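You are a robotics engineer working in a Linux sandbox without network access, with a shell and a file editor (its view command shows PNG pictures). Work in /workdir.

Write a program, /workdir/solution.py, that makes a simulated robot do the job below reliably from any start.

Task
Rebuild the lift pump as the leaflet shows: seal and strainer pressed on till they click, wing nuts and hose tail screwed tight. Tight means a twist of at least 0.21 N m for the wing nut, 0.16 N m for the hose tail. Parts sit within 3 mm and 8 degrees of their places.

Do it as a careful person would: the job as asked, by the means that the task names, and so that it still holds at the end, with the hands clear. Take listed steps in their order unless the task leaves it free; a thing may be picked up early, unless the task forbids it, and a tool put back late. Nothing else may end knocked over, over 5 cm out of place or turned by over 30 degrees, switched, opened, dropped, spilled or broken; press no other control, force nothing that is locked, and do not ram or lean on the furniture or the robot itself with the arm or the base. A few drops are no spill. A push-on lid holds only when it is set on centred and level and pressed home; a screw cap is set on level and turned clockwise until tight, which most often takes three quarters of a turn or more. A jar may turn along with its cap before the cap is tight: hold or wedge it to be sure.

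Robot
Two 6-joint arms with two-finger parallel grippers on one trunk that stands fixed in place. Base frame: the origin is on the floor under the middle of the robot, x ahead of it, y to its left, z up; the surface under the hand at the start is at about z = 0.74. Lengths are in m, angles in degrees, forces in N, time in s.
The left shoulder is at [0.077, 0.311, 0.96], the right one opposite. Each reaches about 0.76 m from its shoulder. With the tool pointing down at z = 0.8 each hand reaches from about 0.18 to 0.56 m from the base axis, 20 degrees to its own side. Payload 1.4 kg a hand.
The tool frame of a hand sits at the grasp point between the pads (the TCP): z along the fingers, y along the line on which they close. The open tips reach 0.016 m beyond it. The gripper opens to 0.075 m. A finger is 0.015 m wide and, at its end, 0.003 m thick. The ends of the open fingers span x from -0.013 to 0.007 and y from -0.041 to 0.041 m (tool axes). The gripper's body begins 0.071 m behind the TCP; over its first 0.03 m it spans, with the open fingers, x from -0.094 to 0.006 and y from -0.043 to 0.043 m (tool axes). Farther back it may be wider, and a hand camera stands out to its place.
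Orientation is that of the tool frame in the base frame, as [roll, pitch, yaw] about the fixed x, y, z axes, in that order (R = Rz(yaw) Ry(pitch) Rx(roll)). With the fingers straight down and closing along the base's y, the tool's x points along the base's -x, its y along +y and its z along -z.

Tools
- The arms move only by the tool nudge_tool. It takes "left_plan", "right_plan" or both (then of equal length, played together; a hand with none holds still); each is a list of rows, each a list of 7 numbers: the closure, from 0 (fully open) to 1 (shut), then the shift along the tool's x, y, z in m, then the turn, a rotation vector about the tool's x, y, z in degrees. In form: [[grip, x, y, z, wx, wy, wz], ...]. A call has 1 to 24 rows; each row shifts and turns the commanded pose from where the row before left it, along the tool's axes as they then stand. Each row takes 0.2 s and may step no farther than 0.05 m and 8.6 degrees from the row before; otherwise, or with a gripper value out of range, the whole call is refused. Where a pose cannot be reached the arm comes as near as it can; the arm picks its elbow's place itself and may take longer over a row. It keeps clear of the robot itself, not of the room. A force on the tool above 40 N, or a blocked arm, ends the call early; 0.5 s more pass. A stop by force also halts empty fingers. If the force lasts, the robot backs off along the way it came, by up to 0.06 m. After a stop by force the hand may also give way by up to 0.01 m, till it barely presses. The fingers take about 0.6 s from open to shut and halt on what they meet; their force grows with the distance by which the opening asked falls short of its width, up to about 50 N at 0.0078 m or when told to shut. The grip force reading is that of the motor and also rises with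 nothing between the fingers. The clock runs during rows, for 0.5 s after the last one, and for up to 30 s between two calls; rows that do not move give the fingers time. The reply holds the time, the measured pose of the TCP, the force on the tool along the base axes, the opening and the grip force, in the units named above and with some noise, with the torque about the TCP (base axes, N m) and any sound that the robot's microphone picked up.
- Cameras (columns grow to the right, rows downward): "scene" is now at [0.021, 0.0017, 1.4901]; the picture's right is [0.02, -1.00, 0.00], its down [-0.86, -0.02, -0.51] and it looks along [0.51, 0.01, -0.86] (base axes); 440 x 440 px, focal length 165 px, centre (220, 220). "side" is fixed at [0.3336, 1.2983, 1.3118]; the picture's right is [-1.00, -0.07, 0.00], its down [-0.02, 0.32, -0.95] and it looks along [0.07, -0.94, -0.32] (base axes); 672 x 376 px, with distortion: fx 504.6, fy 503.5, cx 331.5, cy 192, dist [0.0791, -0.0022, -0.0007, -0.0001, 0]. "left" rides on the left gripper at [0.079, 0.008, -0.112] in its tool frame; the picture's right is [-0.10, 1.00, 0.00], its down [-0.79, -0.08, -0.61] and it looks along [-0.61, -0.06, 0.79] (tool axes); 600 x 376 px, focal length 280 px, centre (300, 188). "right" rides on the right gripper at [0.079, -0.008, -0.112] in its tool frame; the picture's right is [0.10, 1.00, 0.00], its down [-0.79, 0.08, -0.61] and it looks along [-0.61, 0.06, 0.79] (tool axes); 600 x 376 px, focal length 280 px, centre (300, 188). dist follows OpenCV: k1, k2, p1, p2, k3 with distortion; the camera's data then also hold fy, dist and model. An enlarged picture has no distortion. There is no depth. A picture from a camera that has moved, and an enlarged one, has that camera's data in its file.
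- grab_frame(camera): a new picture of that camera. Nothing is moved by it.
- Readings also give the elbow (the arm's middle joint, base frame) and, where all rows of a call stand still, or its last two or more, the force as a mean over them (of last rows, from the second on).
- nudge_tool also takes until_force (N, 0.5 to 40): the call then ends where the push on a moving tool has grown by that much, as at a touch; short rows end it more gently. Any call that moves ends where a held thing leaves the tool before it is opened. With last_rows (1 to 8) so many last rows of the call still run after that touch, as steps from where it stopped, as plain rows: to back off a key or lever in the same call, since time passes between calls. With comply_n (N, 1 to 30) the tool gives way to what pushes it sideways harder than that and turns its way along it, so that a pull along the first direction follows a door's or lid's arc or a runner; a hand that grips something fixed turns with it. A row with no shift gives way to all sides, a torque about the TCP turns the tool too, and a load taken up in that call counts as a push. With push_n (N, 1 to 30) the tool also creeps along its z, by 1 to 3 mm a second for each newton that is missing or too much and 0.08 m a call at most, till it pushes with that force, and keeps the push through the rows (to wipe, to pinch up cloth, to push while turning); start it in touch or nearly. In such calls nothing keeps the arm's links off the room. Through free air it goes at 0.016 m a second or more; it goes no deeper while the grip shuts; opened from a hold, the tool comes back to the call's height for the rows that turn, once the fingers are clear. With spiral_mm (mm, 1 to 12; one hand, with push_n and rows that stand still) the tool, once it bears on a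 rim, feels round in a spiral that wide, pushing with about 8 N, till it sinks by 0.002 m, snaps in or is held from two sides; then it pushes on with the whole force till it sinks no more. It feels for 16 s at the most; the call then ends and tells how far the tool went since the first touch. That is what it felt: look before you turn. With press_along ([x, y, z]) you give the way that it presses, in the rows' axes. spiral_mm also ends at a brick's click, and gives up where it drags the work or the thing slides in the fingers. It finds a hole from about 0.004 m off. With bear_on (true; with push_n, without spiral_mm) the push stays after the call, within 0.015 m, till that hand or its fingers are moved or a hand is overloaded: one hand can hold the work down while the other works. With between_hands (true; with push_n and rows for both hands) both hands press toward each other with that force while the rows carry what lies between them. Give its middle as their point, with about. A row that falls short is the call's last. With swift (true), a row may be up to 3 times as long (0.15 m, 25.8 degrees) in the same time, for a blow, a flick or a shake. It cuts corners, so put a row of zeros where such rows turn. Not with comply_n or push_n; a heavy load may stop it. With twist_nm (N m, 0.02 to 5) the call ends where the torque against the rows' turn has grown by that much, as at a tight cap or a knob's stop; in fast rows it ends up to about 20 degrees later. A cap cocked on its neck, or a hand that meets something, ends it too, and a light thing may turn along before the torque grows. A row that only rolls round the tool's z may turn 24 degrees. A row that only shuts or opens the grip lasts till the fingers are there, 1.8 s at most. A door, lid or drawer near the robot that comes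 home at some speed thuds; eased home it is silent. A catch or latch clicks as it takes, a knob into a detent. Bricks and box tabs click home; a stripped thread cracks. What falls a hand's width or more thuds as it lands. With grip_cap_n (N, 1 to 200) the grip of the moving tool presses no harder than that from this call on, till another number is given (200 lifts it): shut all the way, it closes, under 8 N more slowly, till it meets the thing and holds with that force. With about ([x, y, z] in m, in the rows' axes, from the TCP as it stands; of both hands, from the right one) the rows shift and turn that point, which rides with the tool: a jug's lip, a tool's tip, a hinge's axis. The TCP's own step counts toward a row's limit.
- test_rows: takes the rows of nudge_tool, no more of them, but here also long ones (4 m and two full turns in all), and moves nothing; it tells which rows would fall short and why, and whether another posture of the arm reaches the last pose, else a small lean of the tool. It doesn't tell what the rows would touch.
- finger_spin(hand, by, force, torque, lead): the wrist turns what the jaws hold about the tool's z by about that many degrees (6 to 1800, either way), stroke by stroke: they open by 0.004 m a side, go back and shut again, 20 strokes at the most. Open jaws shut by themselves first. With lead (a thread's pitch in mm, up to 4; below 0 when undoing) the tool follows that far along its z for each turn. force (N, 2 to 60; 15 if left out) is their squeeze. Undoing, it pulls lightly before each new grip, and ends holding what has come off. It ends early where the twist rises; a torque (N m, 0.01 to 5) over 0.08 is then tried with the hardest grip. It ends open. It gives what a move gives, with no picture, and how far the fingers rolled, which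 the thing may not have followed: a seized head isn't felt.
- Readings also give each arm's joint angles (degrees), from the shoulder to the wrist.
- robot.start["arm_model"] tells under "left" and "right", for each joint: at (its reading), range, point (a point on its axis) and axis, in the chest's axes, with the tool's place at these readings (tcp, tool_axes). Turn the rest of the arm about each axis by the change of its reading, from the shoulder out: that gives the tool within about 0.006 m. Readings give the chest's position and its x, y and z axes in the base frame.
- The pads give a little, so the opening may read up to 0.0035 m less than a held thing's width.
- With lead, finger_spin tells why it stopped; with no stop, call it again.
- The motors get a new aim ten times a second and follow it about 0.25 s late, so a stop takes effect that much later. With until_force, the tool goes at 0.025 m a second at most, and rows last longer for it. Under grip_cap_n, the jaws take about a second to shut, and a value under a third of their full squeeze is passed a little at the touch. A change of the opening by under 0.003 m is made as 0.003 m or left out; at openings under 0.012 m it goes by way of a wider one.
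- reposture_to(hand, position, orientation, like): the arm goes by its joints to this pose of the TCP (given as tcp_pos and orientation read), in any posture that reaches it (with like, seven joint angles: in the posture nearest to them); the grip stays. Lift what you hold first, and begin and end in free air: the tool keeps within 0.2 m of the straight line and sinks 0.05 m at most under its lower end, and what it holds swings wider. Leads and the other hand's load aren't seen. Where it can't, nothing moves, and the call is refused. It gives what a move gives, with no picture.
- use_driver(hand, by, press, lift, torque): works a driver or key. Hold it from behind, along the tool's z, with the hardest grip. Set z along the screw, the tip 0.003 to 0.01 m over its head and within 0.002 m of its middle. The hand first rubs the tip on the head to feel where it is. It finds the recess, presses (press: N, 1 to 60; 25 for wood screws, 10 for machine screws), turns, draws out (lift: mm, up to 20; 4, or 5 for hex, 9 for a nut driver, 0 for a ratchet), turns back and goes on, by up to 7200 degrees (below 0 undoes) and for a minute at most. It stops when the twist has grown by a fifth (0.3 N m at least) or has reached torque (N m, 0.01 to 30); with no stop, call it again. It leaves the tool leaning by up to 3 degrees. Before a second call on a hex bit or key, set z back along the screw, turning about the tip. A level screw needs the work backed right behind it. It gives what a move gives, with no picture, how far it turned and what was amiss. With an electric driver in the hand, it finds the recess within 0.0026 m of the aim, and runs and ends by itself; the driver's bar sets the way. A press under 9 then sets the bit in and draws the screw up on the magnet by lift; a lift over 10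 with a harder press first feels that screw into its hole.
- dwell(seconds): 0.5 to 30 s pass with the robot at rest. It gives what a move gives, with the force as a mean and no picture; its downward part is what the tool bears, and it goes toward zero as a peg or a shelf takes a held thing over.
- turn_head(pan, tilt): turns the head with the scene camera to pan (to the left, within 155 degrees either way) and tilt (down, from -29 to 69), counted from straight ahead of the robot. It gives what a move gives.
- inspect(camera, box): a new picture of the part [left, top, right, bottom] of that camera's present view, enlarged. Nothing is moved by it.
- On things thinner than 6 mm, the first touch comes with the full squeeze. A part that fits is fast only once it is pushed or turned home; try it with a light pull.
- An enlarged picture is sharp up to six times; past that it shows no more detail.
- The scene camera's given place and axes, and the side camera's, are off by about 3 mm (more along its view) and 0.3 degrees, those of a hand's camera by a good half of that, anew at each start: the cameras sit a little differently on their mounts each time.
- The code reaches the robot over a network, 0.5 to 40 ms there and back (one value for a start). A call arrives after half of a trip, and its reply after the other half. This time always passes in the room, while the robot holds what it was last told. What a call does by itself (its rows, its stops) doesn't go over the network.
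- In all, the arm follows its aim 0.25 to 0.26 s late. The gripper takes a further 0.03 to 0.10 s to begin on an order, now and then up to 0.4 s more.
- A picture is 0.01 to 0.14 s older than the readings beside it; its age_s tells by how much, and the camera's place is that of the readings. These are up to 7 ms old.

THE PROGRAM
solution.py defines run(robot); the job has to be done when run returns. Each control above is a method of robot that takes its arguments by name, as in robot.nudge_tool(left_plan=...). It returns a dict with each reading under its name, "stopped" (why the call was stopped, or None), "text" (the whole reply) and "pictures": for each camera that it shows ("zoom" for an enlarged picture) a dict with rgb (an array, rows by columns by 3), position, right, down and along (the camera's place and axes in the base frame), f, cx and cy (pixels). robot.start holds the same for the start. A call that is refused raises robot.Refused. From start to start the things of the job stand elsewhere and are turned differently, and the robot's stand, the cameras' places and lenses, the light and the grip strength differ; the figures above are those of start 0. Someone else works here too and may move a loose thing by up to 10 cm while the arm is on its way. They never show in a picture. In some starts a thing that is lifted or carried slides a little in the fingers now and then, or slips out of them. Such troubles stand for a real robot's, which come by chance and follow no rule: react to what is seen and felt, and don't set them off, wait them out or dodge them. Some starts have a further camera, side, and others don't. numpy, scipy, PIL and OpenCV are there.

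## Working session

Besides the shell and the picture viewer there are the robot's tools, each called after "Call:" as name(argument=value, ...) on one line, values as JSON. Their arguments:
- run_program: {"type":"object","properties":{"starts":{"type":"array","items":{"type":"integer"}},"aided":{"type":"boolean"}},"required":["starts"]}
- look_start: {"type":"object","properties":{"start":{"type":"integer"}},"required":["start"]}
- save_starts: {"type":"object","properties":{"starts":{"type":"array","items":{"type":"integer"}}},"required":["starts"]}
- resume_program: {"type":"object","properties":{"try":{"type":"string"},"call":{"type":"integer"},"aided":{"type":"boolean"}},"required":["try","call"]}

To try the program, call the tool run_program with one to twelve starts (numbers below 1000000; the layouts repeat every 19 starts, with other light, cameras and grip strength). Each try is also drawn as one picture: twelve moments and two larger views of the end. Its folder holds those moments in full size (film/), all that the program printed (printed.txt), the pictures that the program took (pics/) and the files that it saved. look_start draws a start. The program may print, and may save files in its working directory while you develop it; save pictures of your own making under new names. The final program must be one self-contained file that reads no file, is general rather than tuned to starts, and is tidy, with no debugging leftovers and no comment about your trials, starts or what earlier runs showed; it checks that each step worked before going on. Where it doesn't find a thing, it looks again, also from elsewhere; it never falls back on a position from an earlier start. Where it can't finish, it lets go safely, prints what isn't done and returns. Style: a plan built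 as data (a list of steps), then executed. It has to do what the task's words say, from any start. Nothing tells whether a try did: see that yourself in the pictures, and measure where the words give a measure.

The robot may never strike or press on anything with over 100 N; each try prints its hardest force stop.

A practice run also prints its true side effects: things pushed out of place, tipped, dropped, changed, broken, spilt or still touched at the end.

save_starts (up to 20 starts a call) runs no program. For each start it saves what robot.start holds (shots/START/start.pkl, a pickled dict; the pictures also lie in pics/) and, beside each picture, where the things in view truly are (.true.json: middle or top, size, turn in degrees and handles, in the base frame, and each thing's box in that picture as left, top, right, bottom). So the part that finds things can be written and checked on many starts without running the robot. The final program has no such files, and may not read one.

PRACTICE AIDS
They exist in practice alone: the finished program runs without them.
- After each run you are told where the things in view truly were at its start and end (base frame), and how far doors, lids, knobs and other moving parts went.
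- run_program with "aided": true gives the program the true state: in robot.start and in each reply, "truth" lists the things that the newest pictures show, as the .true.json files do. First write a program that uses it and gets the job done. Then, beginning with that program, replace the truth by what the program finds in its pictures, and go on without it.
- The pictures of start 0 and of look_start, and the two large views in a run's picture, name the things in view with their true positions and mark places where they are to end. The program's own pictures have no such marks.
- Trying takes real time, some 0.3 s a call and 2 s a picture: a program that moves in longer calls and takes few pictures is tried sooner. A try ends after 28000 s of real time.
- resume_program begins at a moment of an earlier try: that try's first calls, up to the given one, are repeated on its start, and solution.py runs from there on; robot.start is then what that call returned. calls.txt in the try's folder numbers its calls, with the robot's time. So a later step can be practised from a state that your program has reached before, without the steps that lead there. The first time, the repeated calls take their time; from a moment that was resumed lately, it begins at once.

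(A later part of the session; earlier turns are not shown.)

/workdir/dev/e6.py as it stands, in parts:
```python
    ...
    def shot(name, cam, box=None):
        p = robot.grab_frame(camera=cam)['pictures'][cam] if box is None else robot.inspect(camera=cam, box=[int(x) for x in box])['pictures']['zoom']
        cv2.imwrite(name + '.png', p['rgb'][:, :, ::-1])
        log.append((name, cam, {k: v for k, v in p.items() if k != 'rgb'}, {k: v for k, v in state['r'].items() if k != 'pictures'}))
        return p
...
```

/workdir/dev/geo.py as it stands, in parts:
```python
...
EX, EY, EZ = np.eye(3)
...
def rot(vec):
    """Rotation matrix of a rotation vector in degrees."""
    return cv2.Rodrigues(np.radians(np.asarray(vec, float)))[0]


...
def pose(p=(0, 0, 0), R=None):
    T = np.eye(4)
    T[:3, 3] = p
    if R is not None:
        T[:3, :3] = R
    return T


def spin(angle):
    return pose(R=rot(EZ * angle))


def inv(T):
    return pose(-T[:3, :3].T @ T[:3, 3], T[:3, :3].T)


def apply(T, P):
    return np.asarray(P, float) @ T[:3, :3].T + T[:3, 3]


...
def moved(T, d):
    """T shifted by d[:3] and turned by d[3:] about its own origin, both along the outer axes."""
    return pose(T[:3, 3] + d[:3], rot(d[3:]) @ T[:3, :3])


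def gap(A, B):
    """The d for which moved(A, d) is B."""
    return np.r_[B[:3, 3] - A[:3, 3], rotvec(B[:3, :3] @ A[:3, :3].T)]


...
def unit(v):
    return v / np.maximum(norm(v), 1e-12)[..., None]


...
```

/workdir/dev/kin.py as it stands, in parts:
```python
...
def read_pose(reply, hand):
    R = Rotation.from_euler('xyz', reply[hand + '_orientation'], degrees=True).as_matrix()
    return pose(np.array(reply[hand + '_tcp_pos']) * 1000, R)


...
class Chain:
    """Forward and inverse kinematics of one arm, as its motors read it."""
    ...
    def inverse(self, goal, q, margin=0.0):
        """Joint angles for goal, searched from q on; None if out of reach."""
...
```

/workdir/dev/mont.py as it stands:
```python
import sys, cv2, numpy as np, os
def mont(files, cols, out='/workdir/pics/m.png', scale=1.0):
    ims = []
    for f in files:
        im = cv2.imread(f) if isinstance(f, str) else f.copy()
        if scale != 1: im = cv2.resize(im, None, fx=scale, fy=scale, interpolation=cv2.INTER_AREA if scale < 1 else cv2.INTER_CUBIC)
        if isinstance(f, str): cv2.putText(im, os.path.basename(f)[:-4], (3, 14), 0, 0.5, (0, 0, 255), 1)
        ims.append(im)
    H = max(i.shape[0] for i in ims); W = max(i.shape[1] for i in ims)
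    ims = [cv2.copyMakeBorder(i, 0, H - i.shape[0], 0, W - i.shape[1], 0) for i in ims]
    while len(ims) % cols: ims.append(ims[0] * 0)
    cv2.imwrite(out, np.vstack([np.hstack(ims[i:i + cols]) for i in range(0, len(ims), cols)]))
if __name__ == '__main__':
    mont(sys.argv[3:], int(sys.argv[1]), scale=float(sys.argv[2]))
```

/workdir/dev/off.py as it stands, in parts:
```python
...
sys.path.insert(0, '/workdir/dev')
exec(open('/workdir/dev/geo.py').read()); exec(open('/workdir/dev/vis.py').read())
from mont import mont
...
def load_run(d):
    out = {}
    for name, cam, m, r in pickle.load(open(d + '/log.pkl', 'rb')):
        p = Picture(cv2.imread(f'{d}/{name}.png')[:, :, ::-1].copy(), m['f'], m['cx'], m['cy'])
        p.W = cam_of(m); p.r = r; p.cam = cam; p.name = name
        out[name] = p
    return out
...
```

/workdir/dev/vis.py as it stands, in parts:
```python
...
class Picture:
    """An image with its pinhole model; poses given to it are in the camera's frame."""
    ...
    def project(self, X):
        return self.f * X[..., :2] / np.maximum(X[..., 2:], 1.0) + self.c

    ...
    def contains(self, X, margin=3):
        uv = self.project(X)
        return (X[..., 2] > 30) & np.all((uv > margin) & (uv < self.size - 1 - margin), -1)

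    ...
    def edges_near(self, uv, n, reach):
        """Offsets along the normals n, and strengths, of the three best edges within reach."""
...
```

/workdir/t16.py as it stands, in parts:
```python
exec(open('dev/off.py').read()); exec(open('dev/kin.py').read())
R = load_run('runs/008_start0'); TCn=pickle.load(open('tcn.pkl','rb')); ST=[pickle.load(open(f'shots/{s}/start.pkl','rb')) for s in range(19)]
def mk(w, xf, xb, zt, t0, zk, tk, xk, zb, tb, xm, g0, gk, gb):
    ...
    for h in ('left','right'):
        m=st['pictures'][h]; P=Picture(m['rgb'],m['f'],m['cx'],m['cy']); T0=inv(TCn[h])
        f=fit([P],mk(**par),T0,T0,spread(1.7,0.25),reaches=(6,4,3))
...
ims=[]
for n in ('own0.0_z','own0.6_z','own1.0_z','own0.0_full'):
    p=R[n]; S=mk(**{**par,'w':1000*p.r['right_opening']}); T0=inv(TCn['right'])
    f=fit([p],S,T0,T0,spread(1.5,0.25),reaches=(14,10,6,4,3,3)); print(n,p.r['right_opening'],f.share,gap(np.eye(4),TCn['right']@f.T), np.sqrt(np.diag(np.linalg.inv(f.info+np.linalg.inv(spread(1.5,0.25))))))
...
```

View /workdir/pics/m.png

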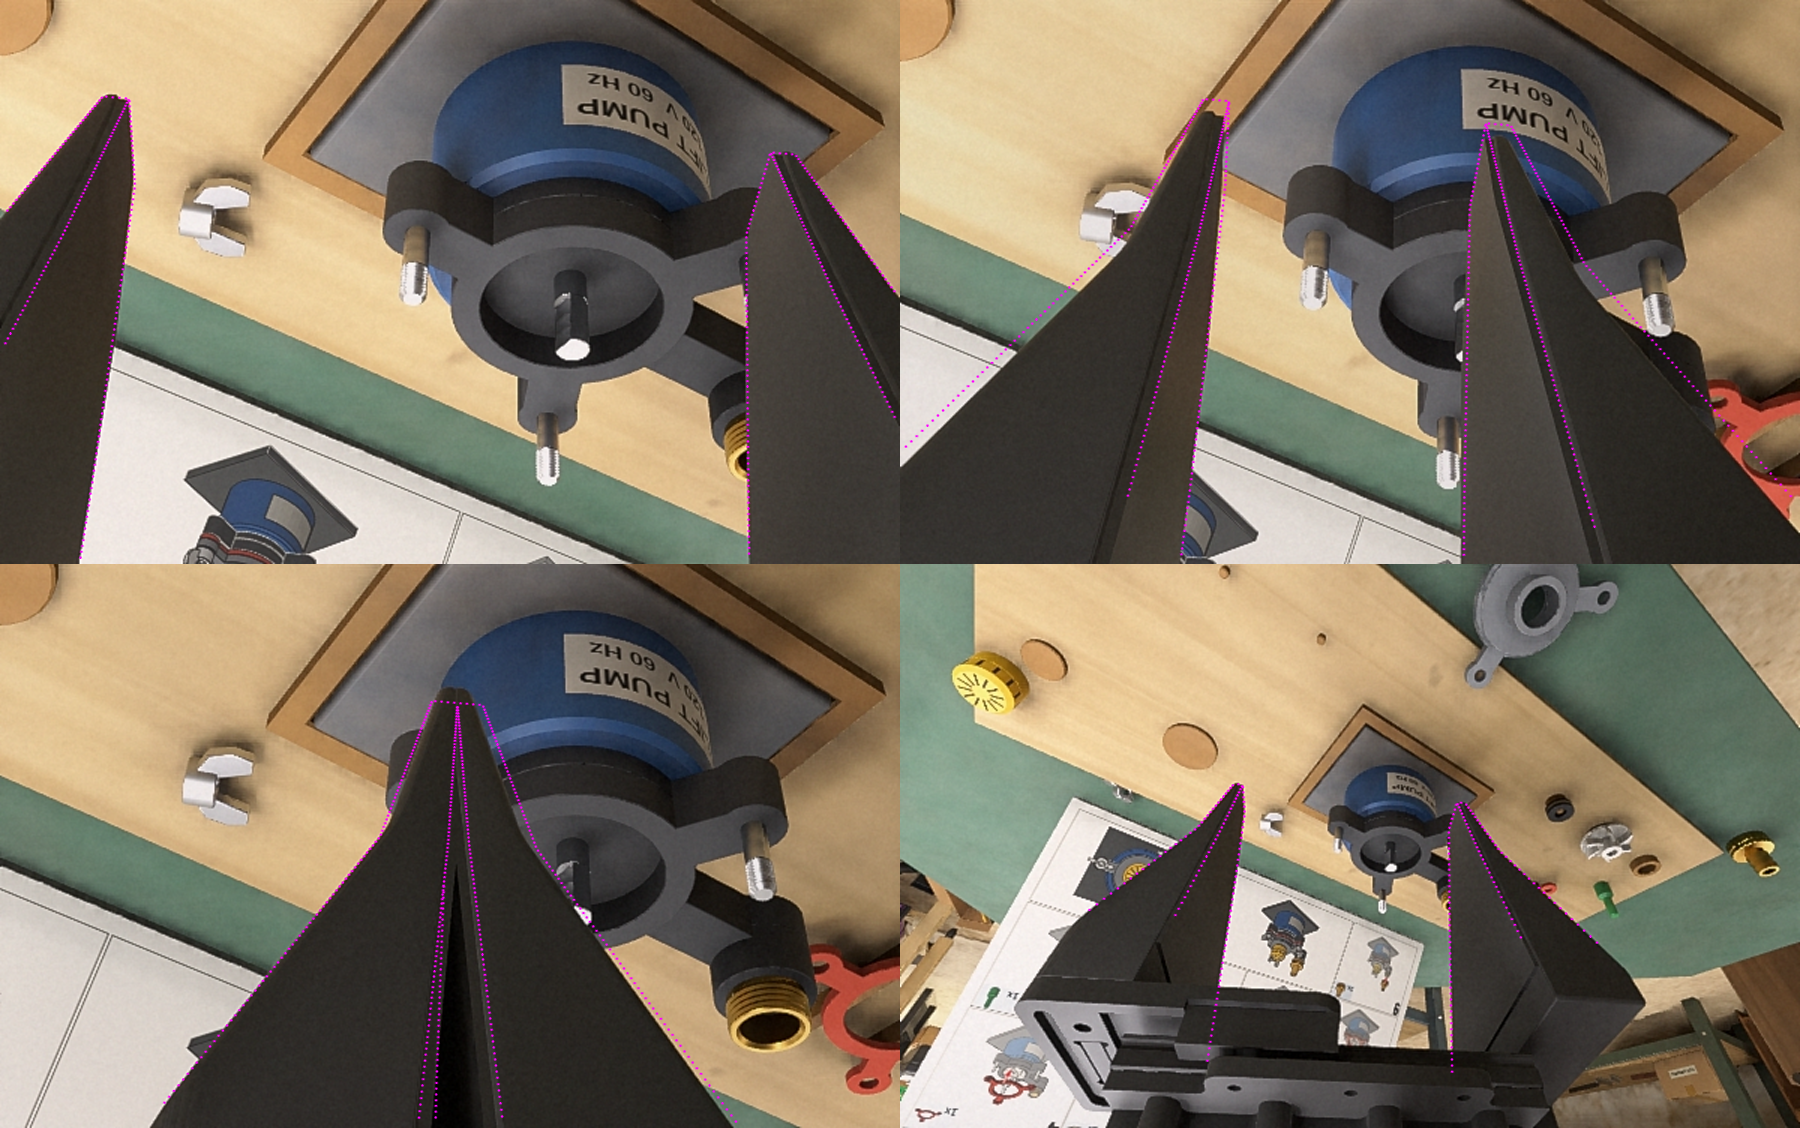

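```bash
cd /workdir; cat > t17.py <<'E'
exec(open('dev/off.py').read()); exec(open('dev/kin.py').read())
from scipy.optimize import least_squares
R = load_run('runs/008_start0'); TCn=pickle.load(open('tcn.pkl','rb')); ST=[pickle.load(open(f'shots/{s}/start.pkl','rb')) for s in range(19)]
# silhouette polylines of one finger: outer front edge, tip, back edge
names='xf t0 zk tk tb g0 zt xb zb1 xm gm'.split(); p0=np.array([5.5,2.3,-14,7,22,0.2,15.8,-4,15.5,-45,1.0])
def lines(p,w):
    xf,t0,zk,tk,tb,g0,zt,xb,zb1,xm,gm=p; out=[]
    for s in(-1,1):
        L=[((xf,t0,zt),(xf,tk,zk),14,'o'),((xf,tk,zk),(xf,tb,-48),14,'o'),((xf,g0+.3,zt),(xf,t0-.3,zt),3,'t')]
        if w>20: L+=[((xf,g0,zt),(xb,g0,zb1),4,'i'),((xb,g0,zb1),(xm,gm,-27),16,'i')]
        for a,b,n,k in L:
            a=np.array([a[0],s*(w/2+a[1]),a[2]]); b=np.array([b[0],s*(w/2+b[1]),b[2]]); t=(np.arange(n)[:,None]+.5)/n
            out.append(np.c_[a+t*(b-a),np.tile(unit(b-a),(n,1))])
    o=np.vstack(out); return o[:,:3],o[:,3:]
G=[]
for i,st in enumerate(ST):
    for h in ('left','right'):
        m=st['pictures'][h]; G.append((h,[(Picture(m['rgb'],m['f'],m['cx'],m['cy']),1000*st[h+'_opening'])]))
G.append(('right',[(R[n],1000*R[n].r['right_opening']) for n in ('own0.0_z','own0.6_z','own1.0_z','own1_zz')]))
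x=np.r_[p0,np.zeros(6*len(G))]; x[-6:-3]=[-1.5,0.2,-0.3]
def TT(x,i): return inv(TCn[G[i][0]])@moved(np.eye(4),x[11+6*i:17+6*i])
for reach in (7,5,4,3,3):
    obs=[]
    for i,(h,ps) in enumerate(G):
        for P,w in ps:
            X,D=lines(x[:11],w); T=TT(x,i); uv=P.project(apply(T,X)); t=unit(P.project(apply(T,X+.01*D))-uv); n=t[:,::-1]*[-1,1]
            off,stg=P.edges_near(uv,n,int(reach*(P.f/280)**.6)); ok=P.contains(apply(T,X))&(stg[:,0]>2)
            obs.append((i,P,w,n,(uv*n).sum(1)+off[:,0],ok))
    def res(x):
        r=[((P.project(apply(TT(x,i),lines(x[:11],w)[0]))*n).sum(1)-tg)[ok] for i,P,w,n,tg,ok in obs]
        r=np.concatenate(r)/0.5; r=r/np.sqrt(1+r*r/4)
        return np.r_[r,(x[:11]-p0)/3,(x[11:].reshape(-1,6)/[1.5,1.5,1.5,.2,.2,.2]).ravel()]
    from scipy.sparse import lil_matrix
    nr=len(res(x)); S=lil_matrix((nr,len(x))); k=0
    for i,P,w,n,tg,ok in obs: S[k:k+ok.sum(),:11]=1; S[k:k+ok.sum(),11+6*i:17+6*i]=1; k+=ok.sum()
    for j in range(len(x)): S[k+j,j]=1
    f=least_squares(res,x,jac_sparsity=S,max_nfev=6); x=f.x
    print(dict(zip(names,x[:11].round(2))), np.median(np.abs(f.fun[:k]))*.5)
d=x[11:].reshape(-1,6); print(d[:-1].mean(0),d[:-1].std(0),d[-1],d[1])
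ims=[]
for P,w in G[-1][1]:
    im=cv2.resize(P.rgb[:,:,::-1],None,fx=1.5,fy=1.5)
    for u in (P.project(apply(TT(x,len(G)-1),lines(x[:11],w)[0]))+.5)*1.5-.5: cv2.circle(im,tuple(np.round(u*16).astype(int)),20,(255,0,255),-1,cv2.LINE_AA,4)
    ims.append(im)
mont(ims,2)
E
python3 t17.py
```

```text
{'xf': np.float64(7.05), 't0': np.float64(1.68), 'zk': np.float64(-14.22), 'tk': np.float64(6.61), 'tb': np.float64(20.81), 'g0': np.float64(-0.82), 'zt': np.float64(12.35), 'xb': np.float64(-5.98), 'zb1': np.float64(13.22), 'xm': np.float64(-39.48), 'gm': np.float64(0.71)} 0.15971489626983676
{'xf': np.float64(7.28), 't0': np.float64(1.64), 'zk': np.float64(-14.13), 'tk': np.float64(6.45), 'tb': np.float64(20.72), 'g0': np.float64(-0.97), 'zt': np.float64(12.28), 'xb': np.float64(-5.47), 'zb1': np.float64(12.19), 'xm': np.float64(-39.6), 'gm': np.float64(0.65)} 0.10650073648545602
{'xf': np.float64(7.35), 't0': np.float64(1.64), 'zk': np.float64(-14.16), 'tk': np.float64(6.41), 'tb': np.float64(20.67), 'g0': np.float64(-0.99), 'zt': np.float64(12.15), 'xb': np.float64(-5.4), 'zb1': np.float64(11.93), 'xm': np.float64(-39.18), 'gm': np.float64(0.59)} 0.09448545068182171
{'xf': np.float64(7.36), 't0': np.float64(1.64), 'zk': np.float64(-14.16), 'tk': np.float64(6.4), 'tb': np.float64(20.66), 'g0': np.float64(-1.0), 'zt': np.float64(12.14), 'xb': np.float64(-5.39), 'zb1': np.float64(11.84), 'xm': np.float64(-39.37), 'gm': np.float64(0.63)} 0.09143676680493085
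{'xf': np.float64(7.37), 't0': np.float64(1.64), 'zk': np.float64(-14.16), 'tk': np.float64(6.39), 'tb': np.float64(20.65), 'g0': np.float64(-1.01), 'zt': np.float64(12.14), 'xb': np.float64(-5.41), 'zb1': np.float64(11.78), 'xm': np.float64(-39.24), 'gm': np.float64(0.6)} 0.09169649572155715
[ 0.07 -0.18 -0.08  0.01 -0.02  0.  ] [1.54 1.04 1.82 0.09 0.07 0.08] [-1.04 -0.08 -0.51  0.05  0.42 -0.06] [-1.14 -0.04 -0.71 -0.02 -0.12 -0.05]
```

View /workdir/pics/m.png

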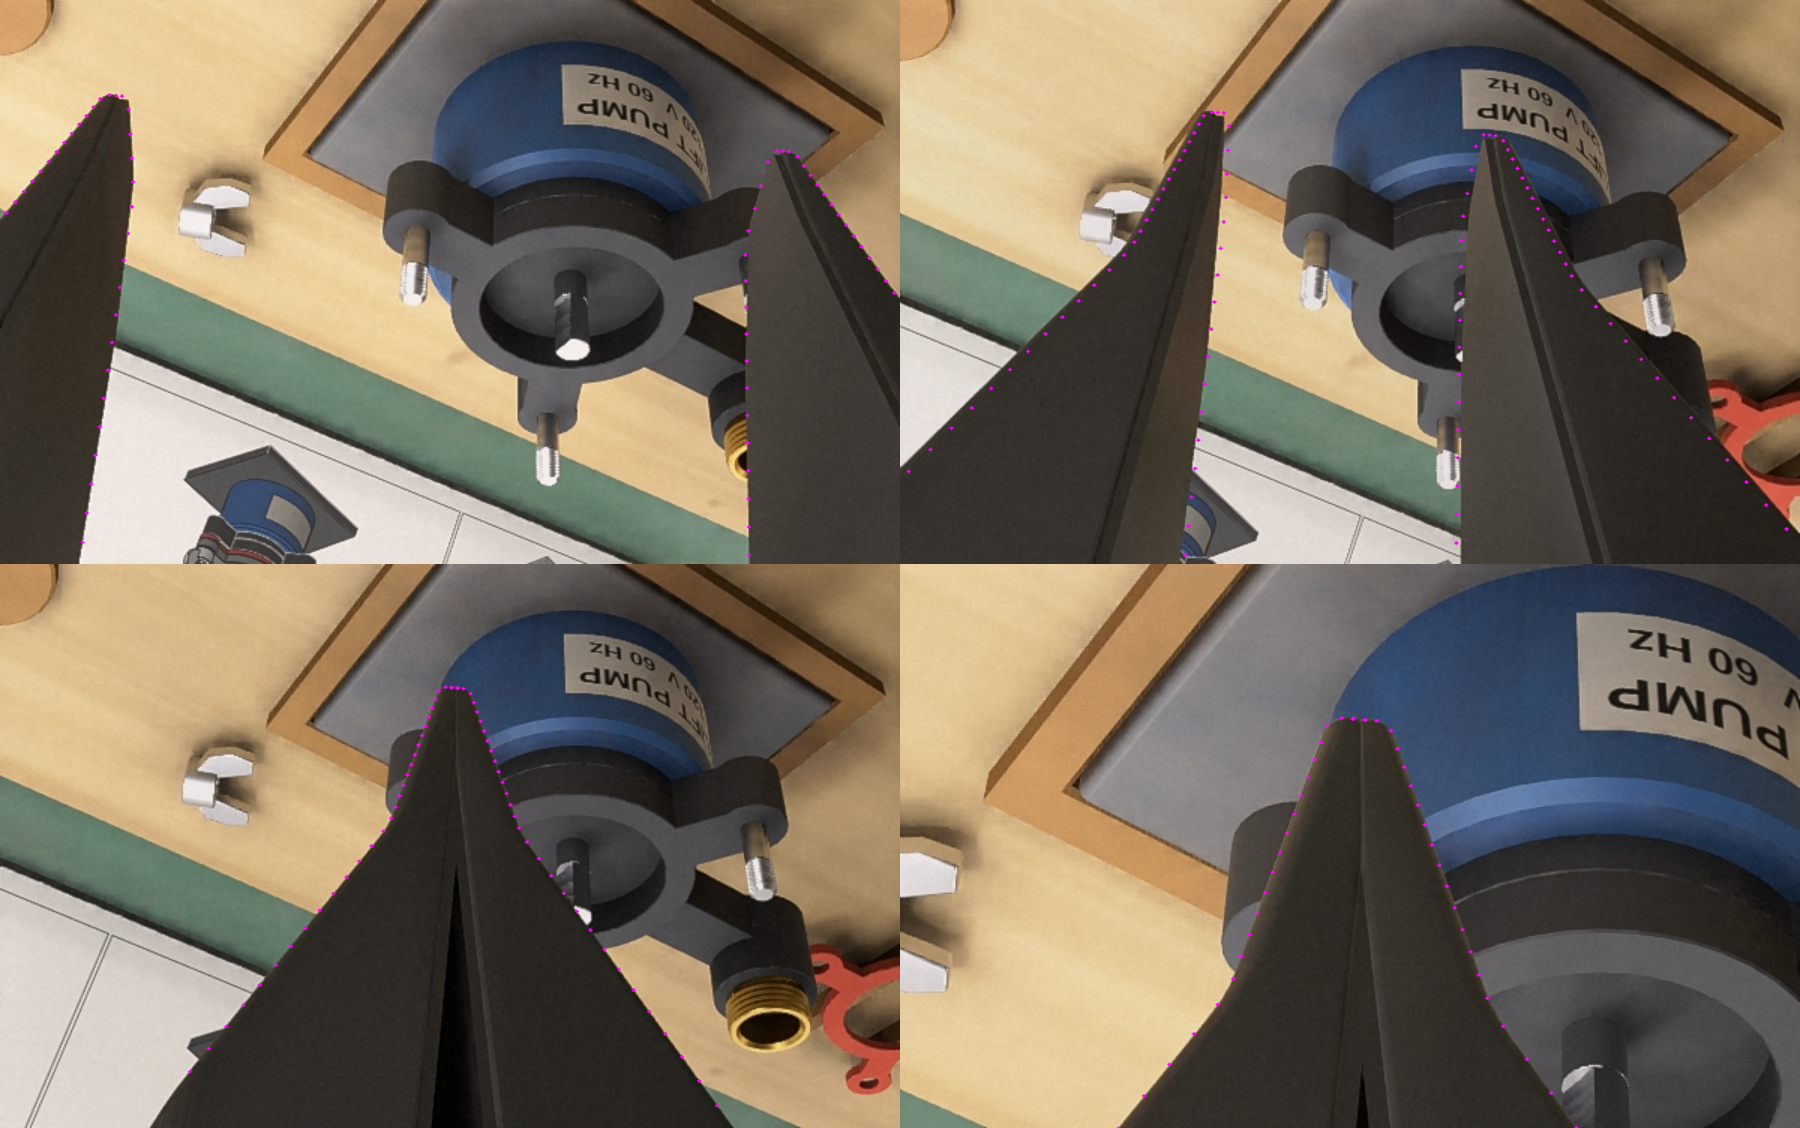

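```bash
cd /workdir; python3 - <<'E'
s=open('t17.py').read()
s=s.replace("'xf t0 zk tk tb g0 zt xb zb1 xm gm'","'xf t0 zk tk tb w30 zt xb w75 xm gm'").replace("[5.5,2.3,-14,7,22,0.2,15.8,-4,15.5,-45,1.0]","[5.5,2.3,-14,7,22,1.0,15.8,-4,1.0,-45,1.0]")
s=s.replace("xf,t0,zk,tk,tb,g0,zt,xb,zb1,xm,gm=p; out=[]","xf,t0,zk,tk,tb,w30,zt,xb,w75,xm,gm=p; out=[]; g0=0.0; zb1=zt; w=w+(w75 if w>50 else w30 if w>20 else 0)")
open('t17.py','w').write(s)
E
python3 t17.py | tail -2
```

```text
{'xf': np.float64(6.44), 't0': np.float64(2.65), 'zk': np.float64(-12.79), 'tk': np.float64(7.46), 'tb': np.float64(22.26), 'w30': np.float64(-0.42), 'zt': np.float64(13.68), 'xb': np.float64(-6.47), 'w75': np.float64(-0.94), 'xm': np.float64(-40.46), 'gm': np.float64(1.37)} 0.09145561635886224
[ 0.05 -0.24 -0.03  0.01 -0.01 -0.01] [1.51 1.11 1.8  0.09 0.09 0.07] [-1.18  0.07 -0.13  0.02  0.18 -0.04] [-1.23  0.07 -0.54 -0.01 -0.1  -0.03]
```

```bash
cd /workdir; cat t12.py | head -40; python3 -c "
import pickle
p=pickle.load(open('par.pkl','rb')); print({k:round(v,2) for k,v in p.items()})
PT=pickle.load(open('parts_T.pkl','rb')); print({k:[x[0] for x in v] for k,v in PT.items()})
"; cd runs/005_start16; python3 ../../dev/mont.py 3 1 tail_l0.png tail_l1.png strainer_r1.png seal_l1.png impeller_l1.png gasket_l1.png nut_r1.png poppet_l1.png cover_r1.png
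```

```text
exec(open('dev/off.py').read()); exec(open('dev/m_pump.py').read()); exec(open('dev/m_parts.py').read()); exec(open('dev/kin.py').read())
R = load_run('runs/005_start16'); PT=pickle.load(open('parts_T.pkl','rb'))
def make_strainer(r, h, ri, d, c, rc):
    return Shape(Lathe([(0, d), (ri, d), (ri, 1), (rc,0), (r, 0), (r, h-c), (r-c,h), (0, h)]))
def make_tail(r, h1, sr, br, h, tr, ti, ri, d, z0, z1, z2, hm, c):
    return Shape(Lathe([(ti, d), (ri, d), (ri, 0), (r, 0), (r,hm), (r, h1-c), (r-c,h1), (sr, h1), (sr, z0), (br, z0), (tr, z1), (br, z1), (tr, z2), (br, z2), (tr, h), (ti, h)], rings=(0,2,3,4,6,14,15)))
IMP.update(a0=30,a1=36,a2=46,vz=9.5); NUT.update(z2=12,z3=18.3,z4=18.7); STR.update(c=2,d=12.5); TAIL.update(hm=9,c=0.5,ti=4.3,tr=6.3,br=7.3,r=14.7); COV.update(si=9.3,h2=10.5)
parts = dict(seal=(make_seal,SEAL,('r','c')), impeller=(make_impeller,IMP,('r',)), gasket=(make_gasket,GAS,()),
  cover=(make_cover,COV,()), nut=(make_nut,NUT,('r',)), poppet=(make_poppet,POP,('r','h')), tail=(make_tail,TAIL,('r','ri','d','h')), strainer=(make_strainer,STR,('r','h')))
ims=[]
for k,(mk,pp,fix) in parts.items():
    G=[dict(pics=[R[n]],T=T,mean=T,cov=cov) for n,T,cov in PT[k]]
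    print(k,end=' ')
    pp=fit_params(mk,pp,G,[a for a in pp if a not in fix],sigma=3.0 if k=='impeller' else 1.0,rounds=(12,10,8,6,5,4,3,2,2))
    ims+=[draw(g['pics'][0],[(mk(**pp),g['T'])])[:,100:580] for g in G if g['pics'][0].name not in ('cover_r2','gasket_l0','seal_l0','poppet_l0','cover_r0','gasket_l1','seal_l1','poppet_l1','impeller_l0')]
mont(ims,4)
{'px': np.float64(46.23), 'py': np.float64(54.65), 'pz': np.float64(6.81), 'fx': np.float64(54.42), 'fy': np.float64(64.39), 'fix': np.float64(46.33), 'fiy': np.float64(56.35), 'fz': np.float64(6.34), 'br': np.float64(36.0), 'bz': np.float64(39.95), 'br2': np.float64(33.9), 'bz2': np.float64(41.13), 'hr': np.float64(28.87), 'hz': np.float64(66.02), 'cr': np.float64(22.05), 'cz': np.float64(56.38), 'lr': np.float64(7.92), 'lz': np.float64(50.38), 'aw': np.float64(6.91), 'sr': np.float64(2.9), 'sz': np.float64(85.77), 'sc': np.float64(0.91), 'shr': np.float64(3.93), 'shz': 77.0, 'oy': np.float64(62.0), 'orr': np.float64(12.95), 'oz0': np.float64(50.39), 'oz': np.float64(73.79), 'tr': np.float64(9.89), 'tz': np.float64(84.19), 'tb': np.float64(8.23), 'ow': np.float64(7.87), 'ocz': 1.0, 'az': np.float64(66.04), 'oaz': np.float64(64.03), 'bx': np.float64(124.74), 'by': 290.0, 'bt': 14.0, 'p1': np.float64(-110.23), 'p2': np.float64(-172.11), 'p3': np.float64(-234.35), 'pgx': np.float64(-75.03), 'pgr': np.float64(2.31), 'pgz': np.float64(5.43), 'rx': np.float64(-75.03), 'ry': np.float64(245.23), 'rr': np.float64(11.34), 'ri': np.float64(7.22), 'rz': np.float64(8.72), 'tx': np.float64(50.14), 'ty': np.float64(255.24), 'trr': np.float64(9.32), 'ttz': np.float64(3.61), 'cx': np.float64(50.25), 'cy': np.float64(-150.11), 'crr': np.float64(19.8), 'ccz': np.float64(3.53), 'sx': np.float64(42.38), 'sy': np.float64(-250.51), 'srr':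 np.float64(13.11), 'ssz': np.float64(3.0)}
{'cover': ['cover_r0', 'cover_r1', 'cover_r2'], 'gasket': ['gasket_l0', 'gasket_l1'], 'impeller': ['impeller_l0', 'impeller_l1'], 'nut': ['nut_r0', 'nut_r1', 'nut_r2'], 'poppet': ['poppet_l0', 'poppet_l1'], 'seal': ['seal_l0', 'seal_l1'], 'strainer': ['strainer_r1'], 'tail': ['tail_l0', 'tail_l1']}
```

View /workdir/pics/m.png

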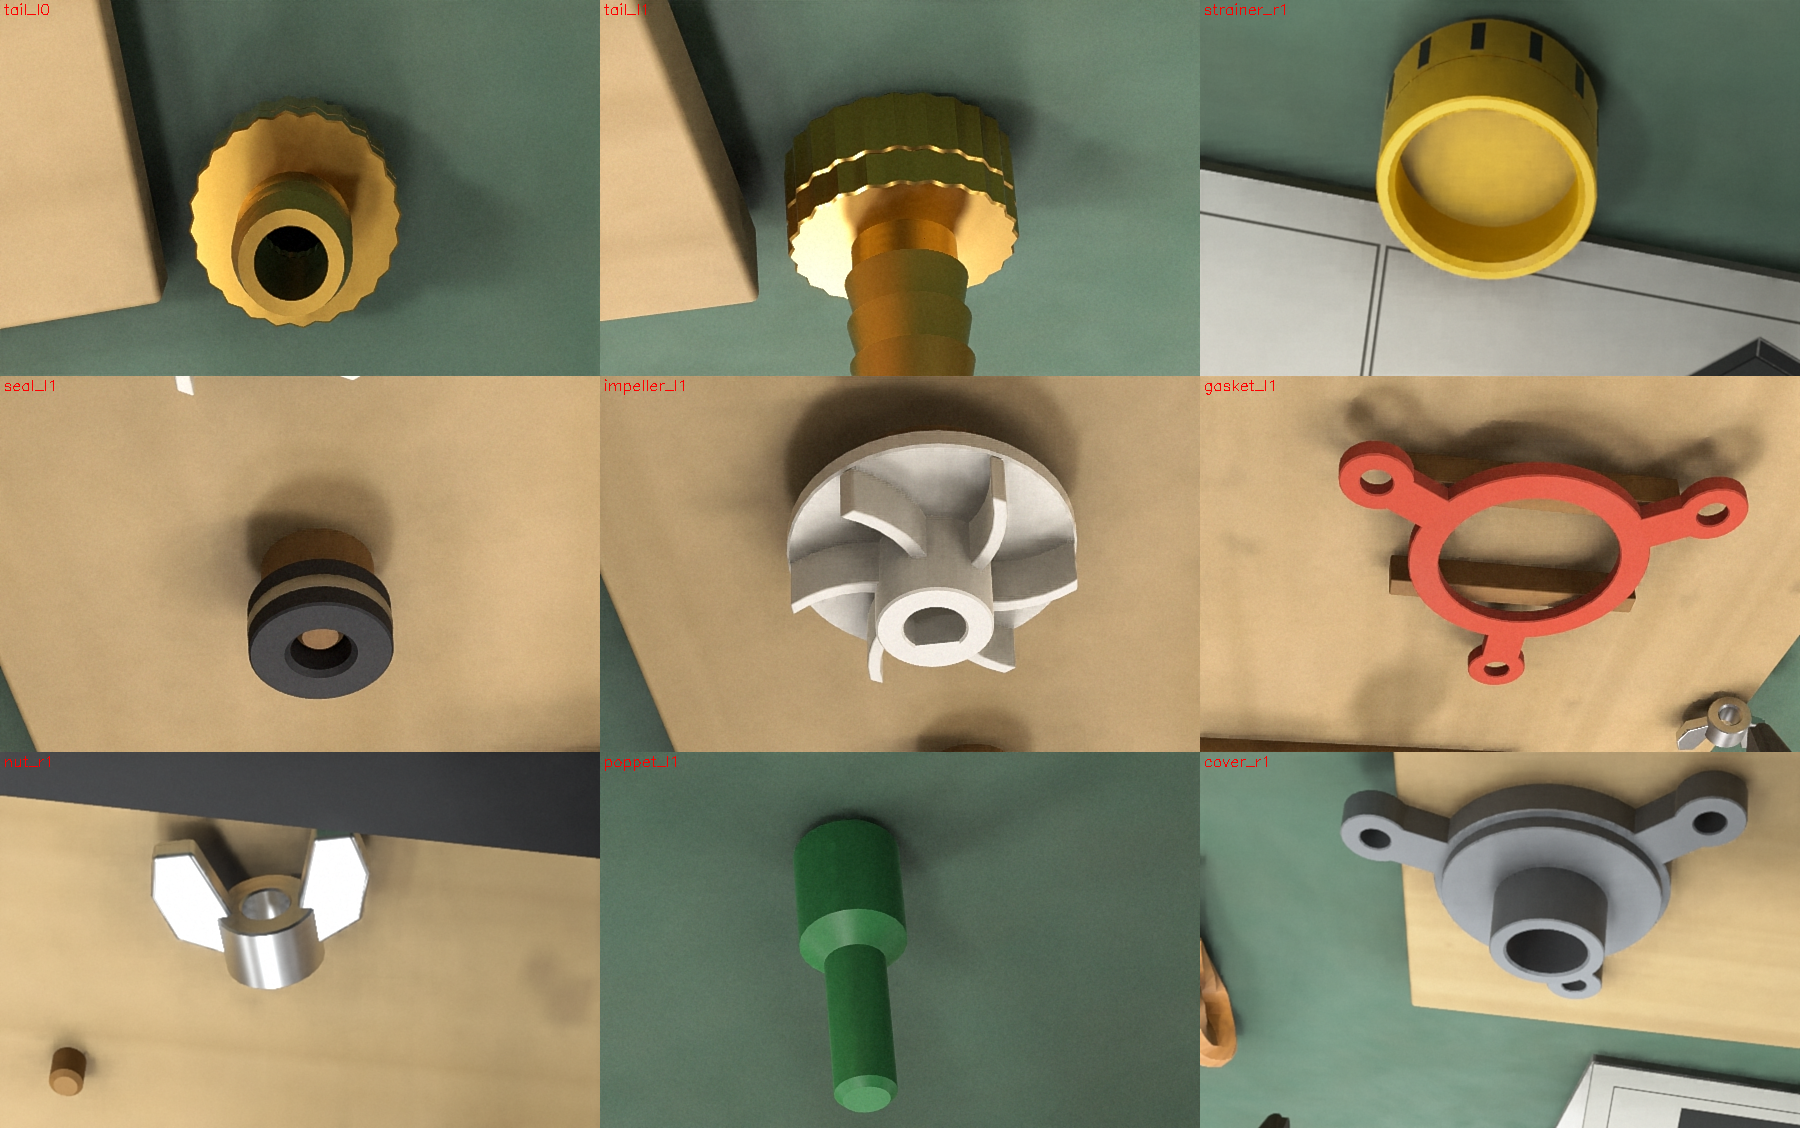

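```bash
cd /workdir; cat dev/e5.py | head -40; cat > t18.py <<'E'
exec(open('dev/off.py').read()); exec(open('dev/kin.py').read())
moves, st = pickle.load(open('runs/007_start8/moves.pkl','rb'))
for h in ('left','right'):
    ch=Chain(st,h); rows=[]
    for m in moves:
        if m[0]!=h: continue
        q=ch.inverse(read_pose(m[3],h),m[2]); 
        if q is not None: rows.append(np.r_[m[2]-m[1], m[2]-q])
    rows=np.array(rows); print(h,len(rows))
    for j in range(6):
        s=''
        for lo,hi in ((-300,-8),(-8,-0.8),(0.8,8),(8,300)):
            k=(rows[:,j]>lo)&(rows[:,j]<hi); s+=' | n%2d %5.2f ±%.2f'%(k.sum(),rows[k,6+j].mean(),rows[k,6+j].std()) if k.any() else ' | -'
        print(j,s)
E
python3 t18.py; python3 t10.py 2>&1 | grep -A7 'cwgb '
```

```text
import pickle
def run(robot):
    rng = np.random.default_rng(1)
    truth = {t['name']: t for t in robot.start['truth']}
    O = np.array(truth['pump motor']['centre']) * 1000; O[1] -= 10; O[2] = 754
    log = []; moves = []
    state = {'r': robot.start}
    def shot(name, cam, box=None):
        p = robot.grab_frame(camera=cam)['pictures'][cam] if box is None else robot.inspect(camera=cam, box=box)['pictures']['zoom']
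        cv2.imwrite(name + '.png', p['rgb'][:, :, ::-1])
        log.append((name, cam, {k: v for k, v in p.items() if k != 'rgb'}, {k: v for k, v in state['r'].items() if k != 'pictures'}))
        return p
    def rows_of(ch, qa, qb):
        n = 1
        while True:
            Ts = [ch.forward(qa + (qb - qa) * i / n) for i in range(n + 1)]
            D = [inv(a) @ b for a, b in zip(Ts, Ts[1:])]
            if max(norm(d[:3, 3]) for d in D) < 40 and max(norm(rotvec(d[:3, :3])) for d in D) < 8: break
            n += 1
        return [[0.0, *map(float, d[:3, 3] / 1000), *map(float, rotvec(d[:3, :3]))] for d in D], Ts
    def ok(T, TC):
        pts = apply(T, [[0, 41, 16], [0, -41, 16], [-94, 43, -71], [-94, -43, -71], [105, 0, -100]])
        return pts[:, 2].min() > 865 and (pts[:, 0] - (O[0] + 140 + (pts[:, 2] - 740) * 0.65)).max() < 0
    robot.reposture_to(hand='left', position=[0.22, 0.5, 1.0], orientation=[180, 0, -150])
    for h in ('right', 'left'):
        ch = Chain(robot.start, h); TC = inv(read_pose(robot.start, h)) @ camera_pose(robot.start['pictures'][h])
        s = 1 if h == 'left' else -1
        state['r'] = robot.reposture_to(hand=h, position=[0.3, 0.2 * s, 0.98], orientation=[180, 0, 180])
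        q = ch.inverse(tool_pose([300, 200 * s, 980], 0, 0), ch.home)
        k = 0
        while k < 26:
            yaw = -s * rng.uniform(-60, 130); tilt = rng.uniform(-20, 55)
            tgt = O + [rng.uniform(-40, 40), rng.uniform(-30, 30) + s * (rng.uniform(0, 200) if k % 2 else 0), 50]
            T = tool_pose([0, 0, 0], yaw, tilt); C = T @ TC
            T[:3, 3] = tgt - C[:3, :3] @ unit(np.array([0, -0.33, 1])) * rng.uniform(200, 330) - C[:3, 3]
            q2 = ch.inverse(T, q, 4)
            if q2 is None: continue
            rows, Ts = rows_of(ch, q, q2)
            if len(rows) > 24 or not all(ok(t, TC) for t in Ts): continue
            t = robot.test_rows(**{h + '_plan': rows})
left 34
0  | n 8 -0.27 ±0.18 | n 7 -0.14 ±0.06 | n 9  0.09 ±0.11 | n 9  0.14 ±0.15
1  | n 8 -0.38 ±0.15 | n 9 -0.28 ±0.17 | n 6 -0.00 ±0.21 | n11  0.44 ±0.32
2  | n 9 -0.22 ±0.60 | n 9 -0.07 ±0.34 | n 8 -0.02 ±0.24 | n 8  0.32 ±0.19
3  | n 8 -0.10 ±0.32 | n 8 -0.34 ±0.17 | n 7  0.12 ±0.28 | n10  0.03 ±0.30
4  | n 9 -0.28 ±0.20 | n 5 -0.23 ±0.22 | n 9  0.20 ±0.15 | n11  0.15 ±0.16
5  | n12 -0.29 ±0.17 | n 3 -0.14 ±0.17 | n 5  0.19 ±0.09 | n14  0.20 ±0.25
right 34
0  | n11 -0.19 ±0.11 | n 3 -0.28 ±0.05 | n12  0.06 ±0.19 | n 8  0.14 ±0.12
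1  | n 9 -0.38 ±0.21 | n 8 -0.37 ±0.23 | n 6  0.29 ±0.20 | n10  0.35 ±0.25
2  | n11 -0.34 ±0.44 | n 3  0.04 ±0.18 | n 9  0.26 ±0.44 | n10  0.46 ±0.32
3  | n 8 -0.23 ±0.29 | n 8 -0.23 ±0.38 | n 9  0.01 ±0.33 | n 7 -0.03 ±0.19
4  | n11 -0.27 ±0.13 | n 4 -0.24 ±0.13 | n 9  0.20 ±0.09 | n 9  0.26 ±0.22
5  | n13 -0.24 ±0.19 | n 4 -0.21 ±0.09 | n 4  0.12 ±0.06 | n12  0.30 ±0.26
right cwgb   24 rms [0.26 0.34 0.26 0.06 0.06 0.04]
[[-0.17  0.3   0.13 -0.72 -0.64 -1.32]
 [-0.    0.04  0.01  0.32  0.61  0.82]
 [-0.17 -0.04 -0.02 -0.04 -0.06 -0.07]
 [ 2.02 -0.22  0.82  0.03  0.05 -1.15]
 [ 1.    1.02  5.42 -0.07 -0.89 -0.07]
 [ 0.    0.    0.    0.    0.    0.  ]
 [ 0.    0.    0.    0.    0.    0.  ]]
--
left cwgb   21 rms [0.15 0.21 0.17 0.04 0.03 0.04]
[[ 0.45  0.68  0.97 -2.51  0.06 -1.99]
 [ 0.    0.04 -0.12  0.26  0.64 -0.67]
 [-0.13 -0.04  0.   -0.02 -0.07 -0.06]
 [ 0.81  1.1  -1.89 -0.19  0.02  1.14]
 [-2.76  1.96  9.65  0.06 -1.37  0.3 ]
 [ 0.    0.    0.    0.    0.    0.  ]
 [ 0.    0.    0.    0.    0.    0.  ]]
```

```bash
cd /workdir/dev; cp kin.py kin_old.py; cp vis.py vis_old.py; sed -i "s#dev/vis.py#dev/vis_old.py#" off.py; cp off.py off_old.py
cat > kin.py <<'E'


# ---------------------------------------------------------------- arm kinematics

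JOINTS = [0, 1, 3, 4, 5, 6]


def camera_pose(shot):
    axes = np.stack([shot['right'], shot['down'], shot['along']], 1)
    return pose(np.array(shot['position']) * 1000, Rotation.from_matrix(axes).as_matrix())


def read_pose(reply, hand):
    R = Rotation.from_euler('xyz', reply[hand + '_orientation'], degrees=True).as_matrix()
    return pose(np.array(reply[hand + '_tcp_pos']) * 1000, R)


def tool_pose(p, yaw, tilt):
    """Fingers down, leaning by tilt toward the bearing yaw, the camera behind them."""
    return pose(p, rot(EZ * yaw) @ rot(-EY * tilt) @ np.diag([-1.0, 1.0, -1.0]))


class Chain:
    """Kinematics of an arm: a turret, three joints in its plane (as complex numbers), wrist yaw and roll."""

    def __init__(self, start, hand):
        model = start['arm_model'][hand]
        home = np.array(model['at'])[JOINTS]
        points, axes = np.array(model['point'])[JOINTS] * 1000, np.array(model['axis'])[JOINTS]
        self.low, self.high = np.array(model['range'])[JOINTS].T
        self.base = pose(np.array(start['chest position']) * 1000, np.array(start['chest axes']).T) @ pose(points[0])
        wrist = points[5] + axes[5] * ((points[4] - points[5]) @ axes[5])
        x, _, z = apply(spin(-home[0]), np.array([*points[1:4], wrist]) - points[0]).T
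        self.shoulder = x[0] + 1j * z[0]
        self.bones = np.diff(x + 1j * z) * np.exp(1j * np.radians(np.cumsum(home[1:4])))
        self.wrist = np.array(model['tool_axes']) @ (wrist - np.array(model['tcp']) * 1000)

    def knuckles(self, q):
        bones = self.bones * np.exp(-1j * np.radians(np.cumsum(q[1:4])))
        return self.shoulder + np.r_[0, np.cumsum(bones)]

    def forward(self, q):
        wrist = self.knuckles(q)[3]
        R = rot(EY * sum(q[1:4])) @ rot(EX * (q[4] - 90)) @ rot(EZ * q[5])
        return self.base @ spin(q[0]) @ pose((wrist.real, 0, wrist.imag), R) @ pose(-self.wrist)

    def inverse(self, T):
        """Joint angles for one pose or an array of poses; NaN where out of reach."""
        T = inv(self.base) @ T @ pose(self.wrist)
        turret = np.arctan2(T[..., 1, 3], T[..., 0, 3])
        c, s = np.cos(turret)[..., None], np.sin(turret)[..., None]
        X, Y, Z = c * T[..., 0, :] + s * T[..., 1, :], c * T[..., 1, :] - s * T[..., 0, :], T[..., 2, :]
        pitch = np.arctan2(X[..., 2], Z[..., 2]) % (2 * np.pi)
        span = X[..., 3] + 1j * Z[..., 3] - self.shoulder - self.bones[2] * np.exp(-1j * pitch)
        a, b = self.bones[:2]
        with np.errstate(invalid='ignore'):
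            upper = np.angle(span) + np.arccos((abs(span) ** 2 + abs(a) ** 2 - abs(b) ** 2) / (2 * abs(span) * abs(a)))
            fore = np.angle(span - abs(a) * np.exp(1j * upper))
            first, second = np.angle(a) - upper, np.angle(b) - fore
            return np.degrees(np.stack([turret, first, second - first, pitch - second,
                                        np.arccos(Y[..., 2]), np.arctan2(Y[..., 0], Y[..., 1])], -1))

    def leeway(self, q):
        """Degrees to the nearest joint limit, the stretched elbow included."""
        stretched = np.degrees(np.angle(self.bones[1] / self.bones[0]))
        room = np.minimum(q - self.low, self.high - q).min(-1)
        return np.nan_to_num(np.minimum(room, (q[..., 2] - stretched - 15) / 2), nan=-99)

    def load(self, q):
        """Rough torques of gravity about the joints, in N m."""
        T = inv(self.base @ spin(q[0])) @ self.forward(q)
        r = self.knuckles(q).real
        hand = apply(T, (-35, 0, -100))
        masses, reach = np.array([1.5, 1.0, 0.85, 0.75]), np.r_[(r[:-1] + r[1:]) / 2, hand[0]]
        torque = 0.75 * np.cross(hand - (r[3], 0, hand[2]), -EZ)
        return 0.00981 * np.r_[0, [masses[i:] @ (reach[i:] - r[i]) for i in range(3)],
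                               torque @ rot(EY * sum(q[1:4]))[:, 0], torque @ T[:3, 2]]
E
cat > ../t19.py <<'E'
exec(open('dev/off.py').read()); exec(open('dev/kin_old.py').read()); Old=Chain; exec(open('dev/kin.py').read())
rng=np.random.default_rng(0)
for s in (0,5,11):
  st=pickle.load(open(f'shots/{s}/start.pkl','rb'))
  for h in('left','right'):
    o,c=Old(st,h),Chain(st,h); E=[];F=[]
    for i in range(200):
        q=o.home+rng.uniform(-40,40,6); T=o.forward(q); E.append(gap(T,c.forward(q))); F.append(c.inverse(c.forward(q))-q)
    print(np.abs(E).max(0), np.nanmax(np.abs(F)), np.isnan(F).sum(), c.wrist, c.bones, c.load(o.home), c.leeway(o.home))
E
cd ..; python3 t19.py
```

```text
[185.19 823.72 161.94 143.74   0.03 151.2 ] 180.00000000000034 0 [ -43.98   -0.06 -166.36] [-13.28+262.98j -28.11 +88.44j   0.69 +74.02j] [ 0.    2.11  1.86 -0.05 -0.04  0.  ] 10.269999999999996
[0.07 0.06 0.03 0.01 0.01 0.01] 180.0 0 [ -43.97    0.01 -166.32] [  0.05+264.02j -59.94+245.02j   0.02 +73.93j] [ 0.    7.2   5.14 -0.04  0.04 -0.  ] 8.489999999999995
[138.64 734.75 117.27 123.87   0.03 172.29] 180.00000000000023 0 [ -43.92   -0.07 -166.32] [-20.49+260.19j -40.  +137.09j  -0.04 +73.97j] [ 0.    3.75  2.87 -0.06  0.03 -0.  ] 8.340000000000003
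[0.05 0.06 0.05 0.01 0.01 0.01] 1.2281411251535701e-05 0 [ -44.01    0.01 -166.34] [ -0.04+264.03j -59.94+245.04j   0.05 +73.92j] [ 0.    6.77  5.14 -0.05  0.04  0.  ] 8.64
[187.45 736.57 152.18 136.58   0.03 152.62] 180.00000000000023 0 [ -44.08    0.05 -166.28] [-39.03+252.48j -38.68+109.72j  -0.11 +73.99j] [ 0.    3.42  2.3  -0.06  0.04 -0.  ] 6.959999999999994
[0.01 0.01 0.01 0.01 0.01 0.  ] 201.16308598715938 0 [ -43.93   -0.06 -166.32] [ -0.01+264.04j -59.97+244.98j   0.06 +73.97j] [ 0.    6.38  5.13 -0.06  0.03 -0.  ] 9.060000000000002
```

```bash
cd /workdir; sed -i 's/apply(spin(-home\[0\]), np.array/apply(spin(-home[0] * axes[0, 2]), np.array/' dev/kin.py; cat > t19.py <<'E'
exec(open('dev/off.py').read()); exec(open('dev/kin_old.py').read()); Old=Chain; exec(open('dev/kin.py').read())
rng=np.random.default_rng(0)
for s in (0,5,11):
  st=pickle.load(open(f'shots/{s}/start.pkl','rb'))
  for h in('left','right'):
    o,c=Old(st,h),Chain(st,h); E=[];F=[]
    for i in range(200):
        q=o.home+rng.uniform(-30,30,6); T=o.forward(q); E.append(gap(T,c.forward(c.inverse(T)))); F.append(np.abs(c.inverse(T))-np.abs(q))
    print(np.abs(E).max(0), np.nanmax(np.abs(F),0), c.inverse(o.tool), o.home, c.low, c.high)
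E
python3 t19.py
```

```text
[0. 0. 0. 0. 0. 0.] [ 0.    0.    0.    0.01 59.31  0.01] [34.26  4.58 96.93 77.73 89.65 34.02] [-34.26   4.58  96.93  77.73  90.35 -34.02] [-148.  -88.    2.  -88.    2. -118.] [173. 118. 175.  88. 178. 118.]
[0. 0. 0. 0. 0. 0.] [0.01 0.   0.01 0.01 0.01 0.02] [29.88 13.7  86.16 79.52 89.59 29.74] [29.87 13.7  86.16 79.51 89.59 29.73] [-148.  -88.    2.  -88.    2. -118.] [173. 118. 175.  88. 178. 118.]
[0. 0. 0. 0. 0. 0.] [ 0.02  0.01  0.02  0.01 59.47  0.02] [-27.84  10.44  90.08  79.66  90.19 -27.93] [27.83 10.44 90.08 79.66 89.8  27.92] [-148.  -88.    2.  -88.    2. -118.] [173. 118. 175.  88. 178. 118.]
[0. 0. 0. 0. 0. 0.] [0.02 0.01 0.01 0.01 0.01 0.02] [41.11 10.87 89.74 79.35 90.23 41.04] [41.1  10.87 89.74 79.36 90.23 41.03] [-148.  -88.    2.  -88.    2. -118.] [173. 118. 175.  88. 178. 118.]
[0. 0. 0. 0. 0. 0.] [ 0.01  0.    0.    0.01 60.07  0.01] [-31.45  16.45  82.52  81.04  90.17 -31.25] [31.46 16.45 82.52 81.04 89.83 31.25] [-148.  -88.    2.  -88.    2. -118.] [173. 118. 175.  88. 178. 118.]
[0. 0. 0. 0. 0. 0.] [0. 0. 0. 0. 0. 0.] [26.66  8.26 92.7  78.94 89.82 26.88] [26.66  8.26 92.7  78.94 89.82 26.88] [-148.  -88.    2.  -88.    2. -118.] [173. 118. 175.  88. 178. 118.]
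```

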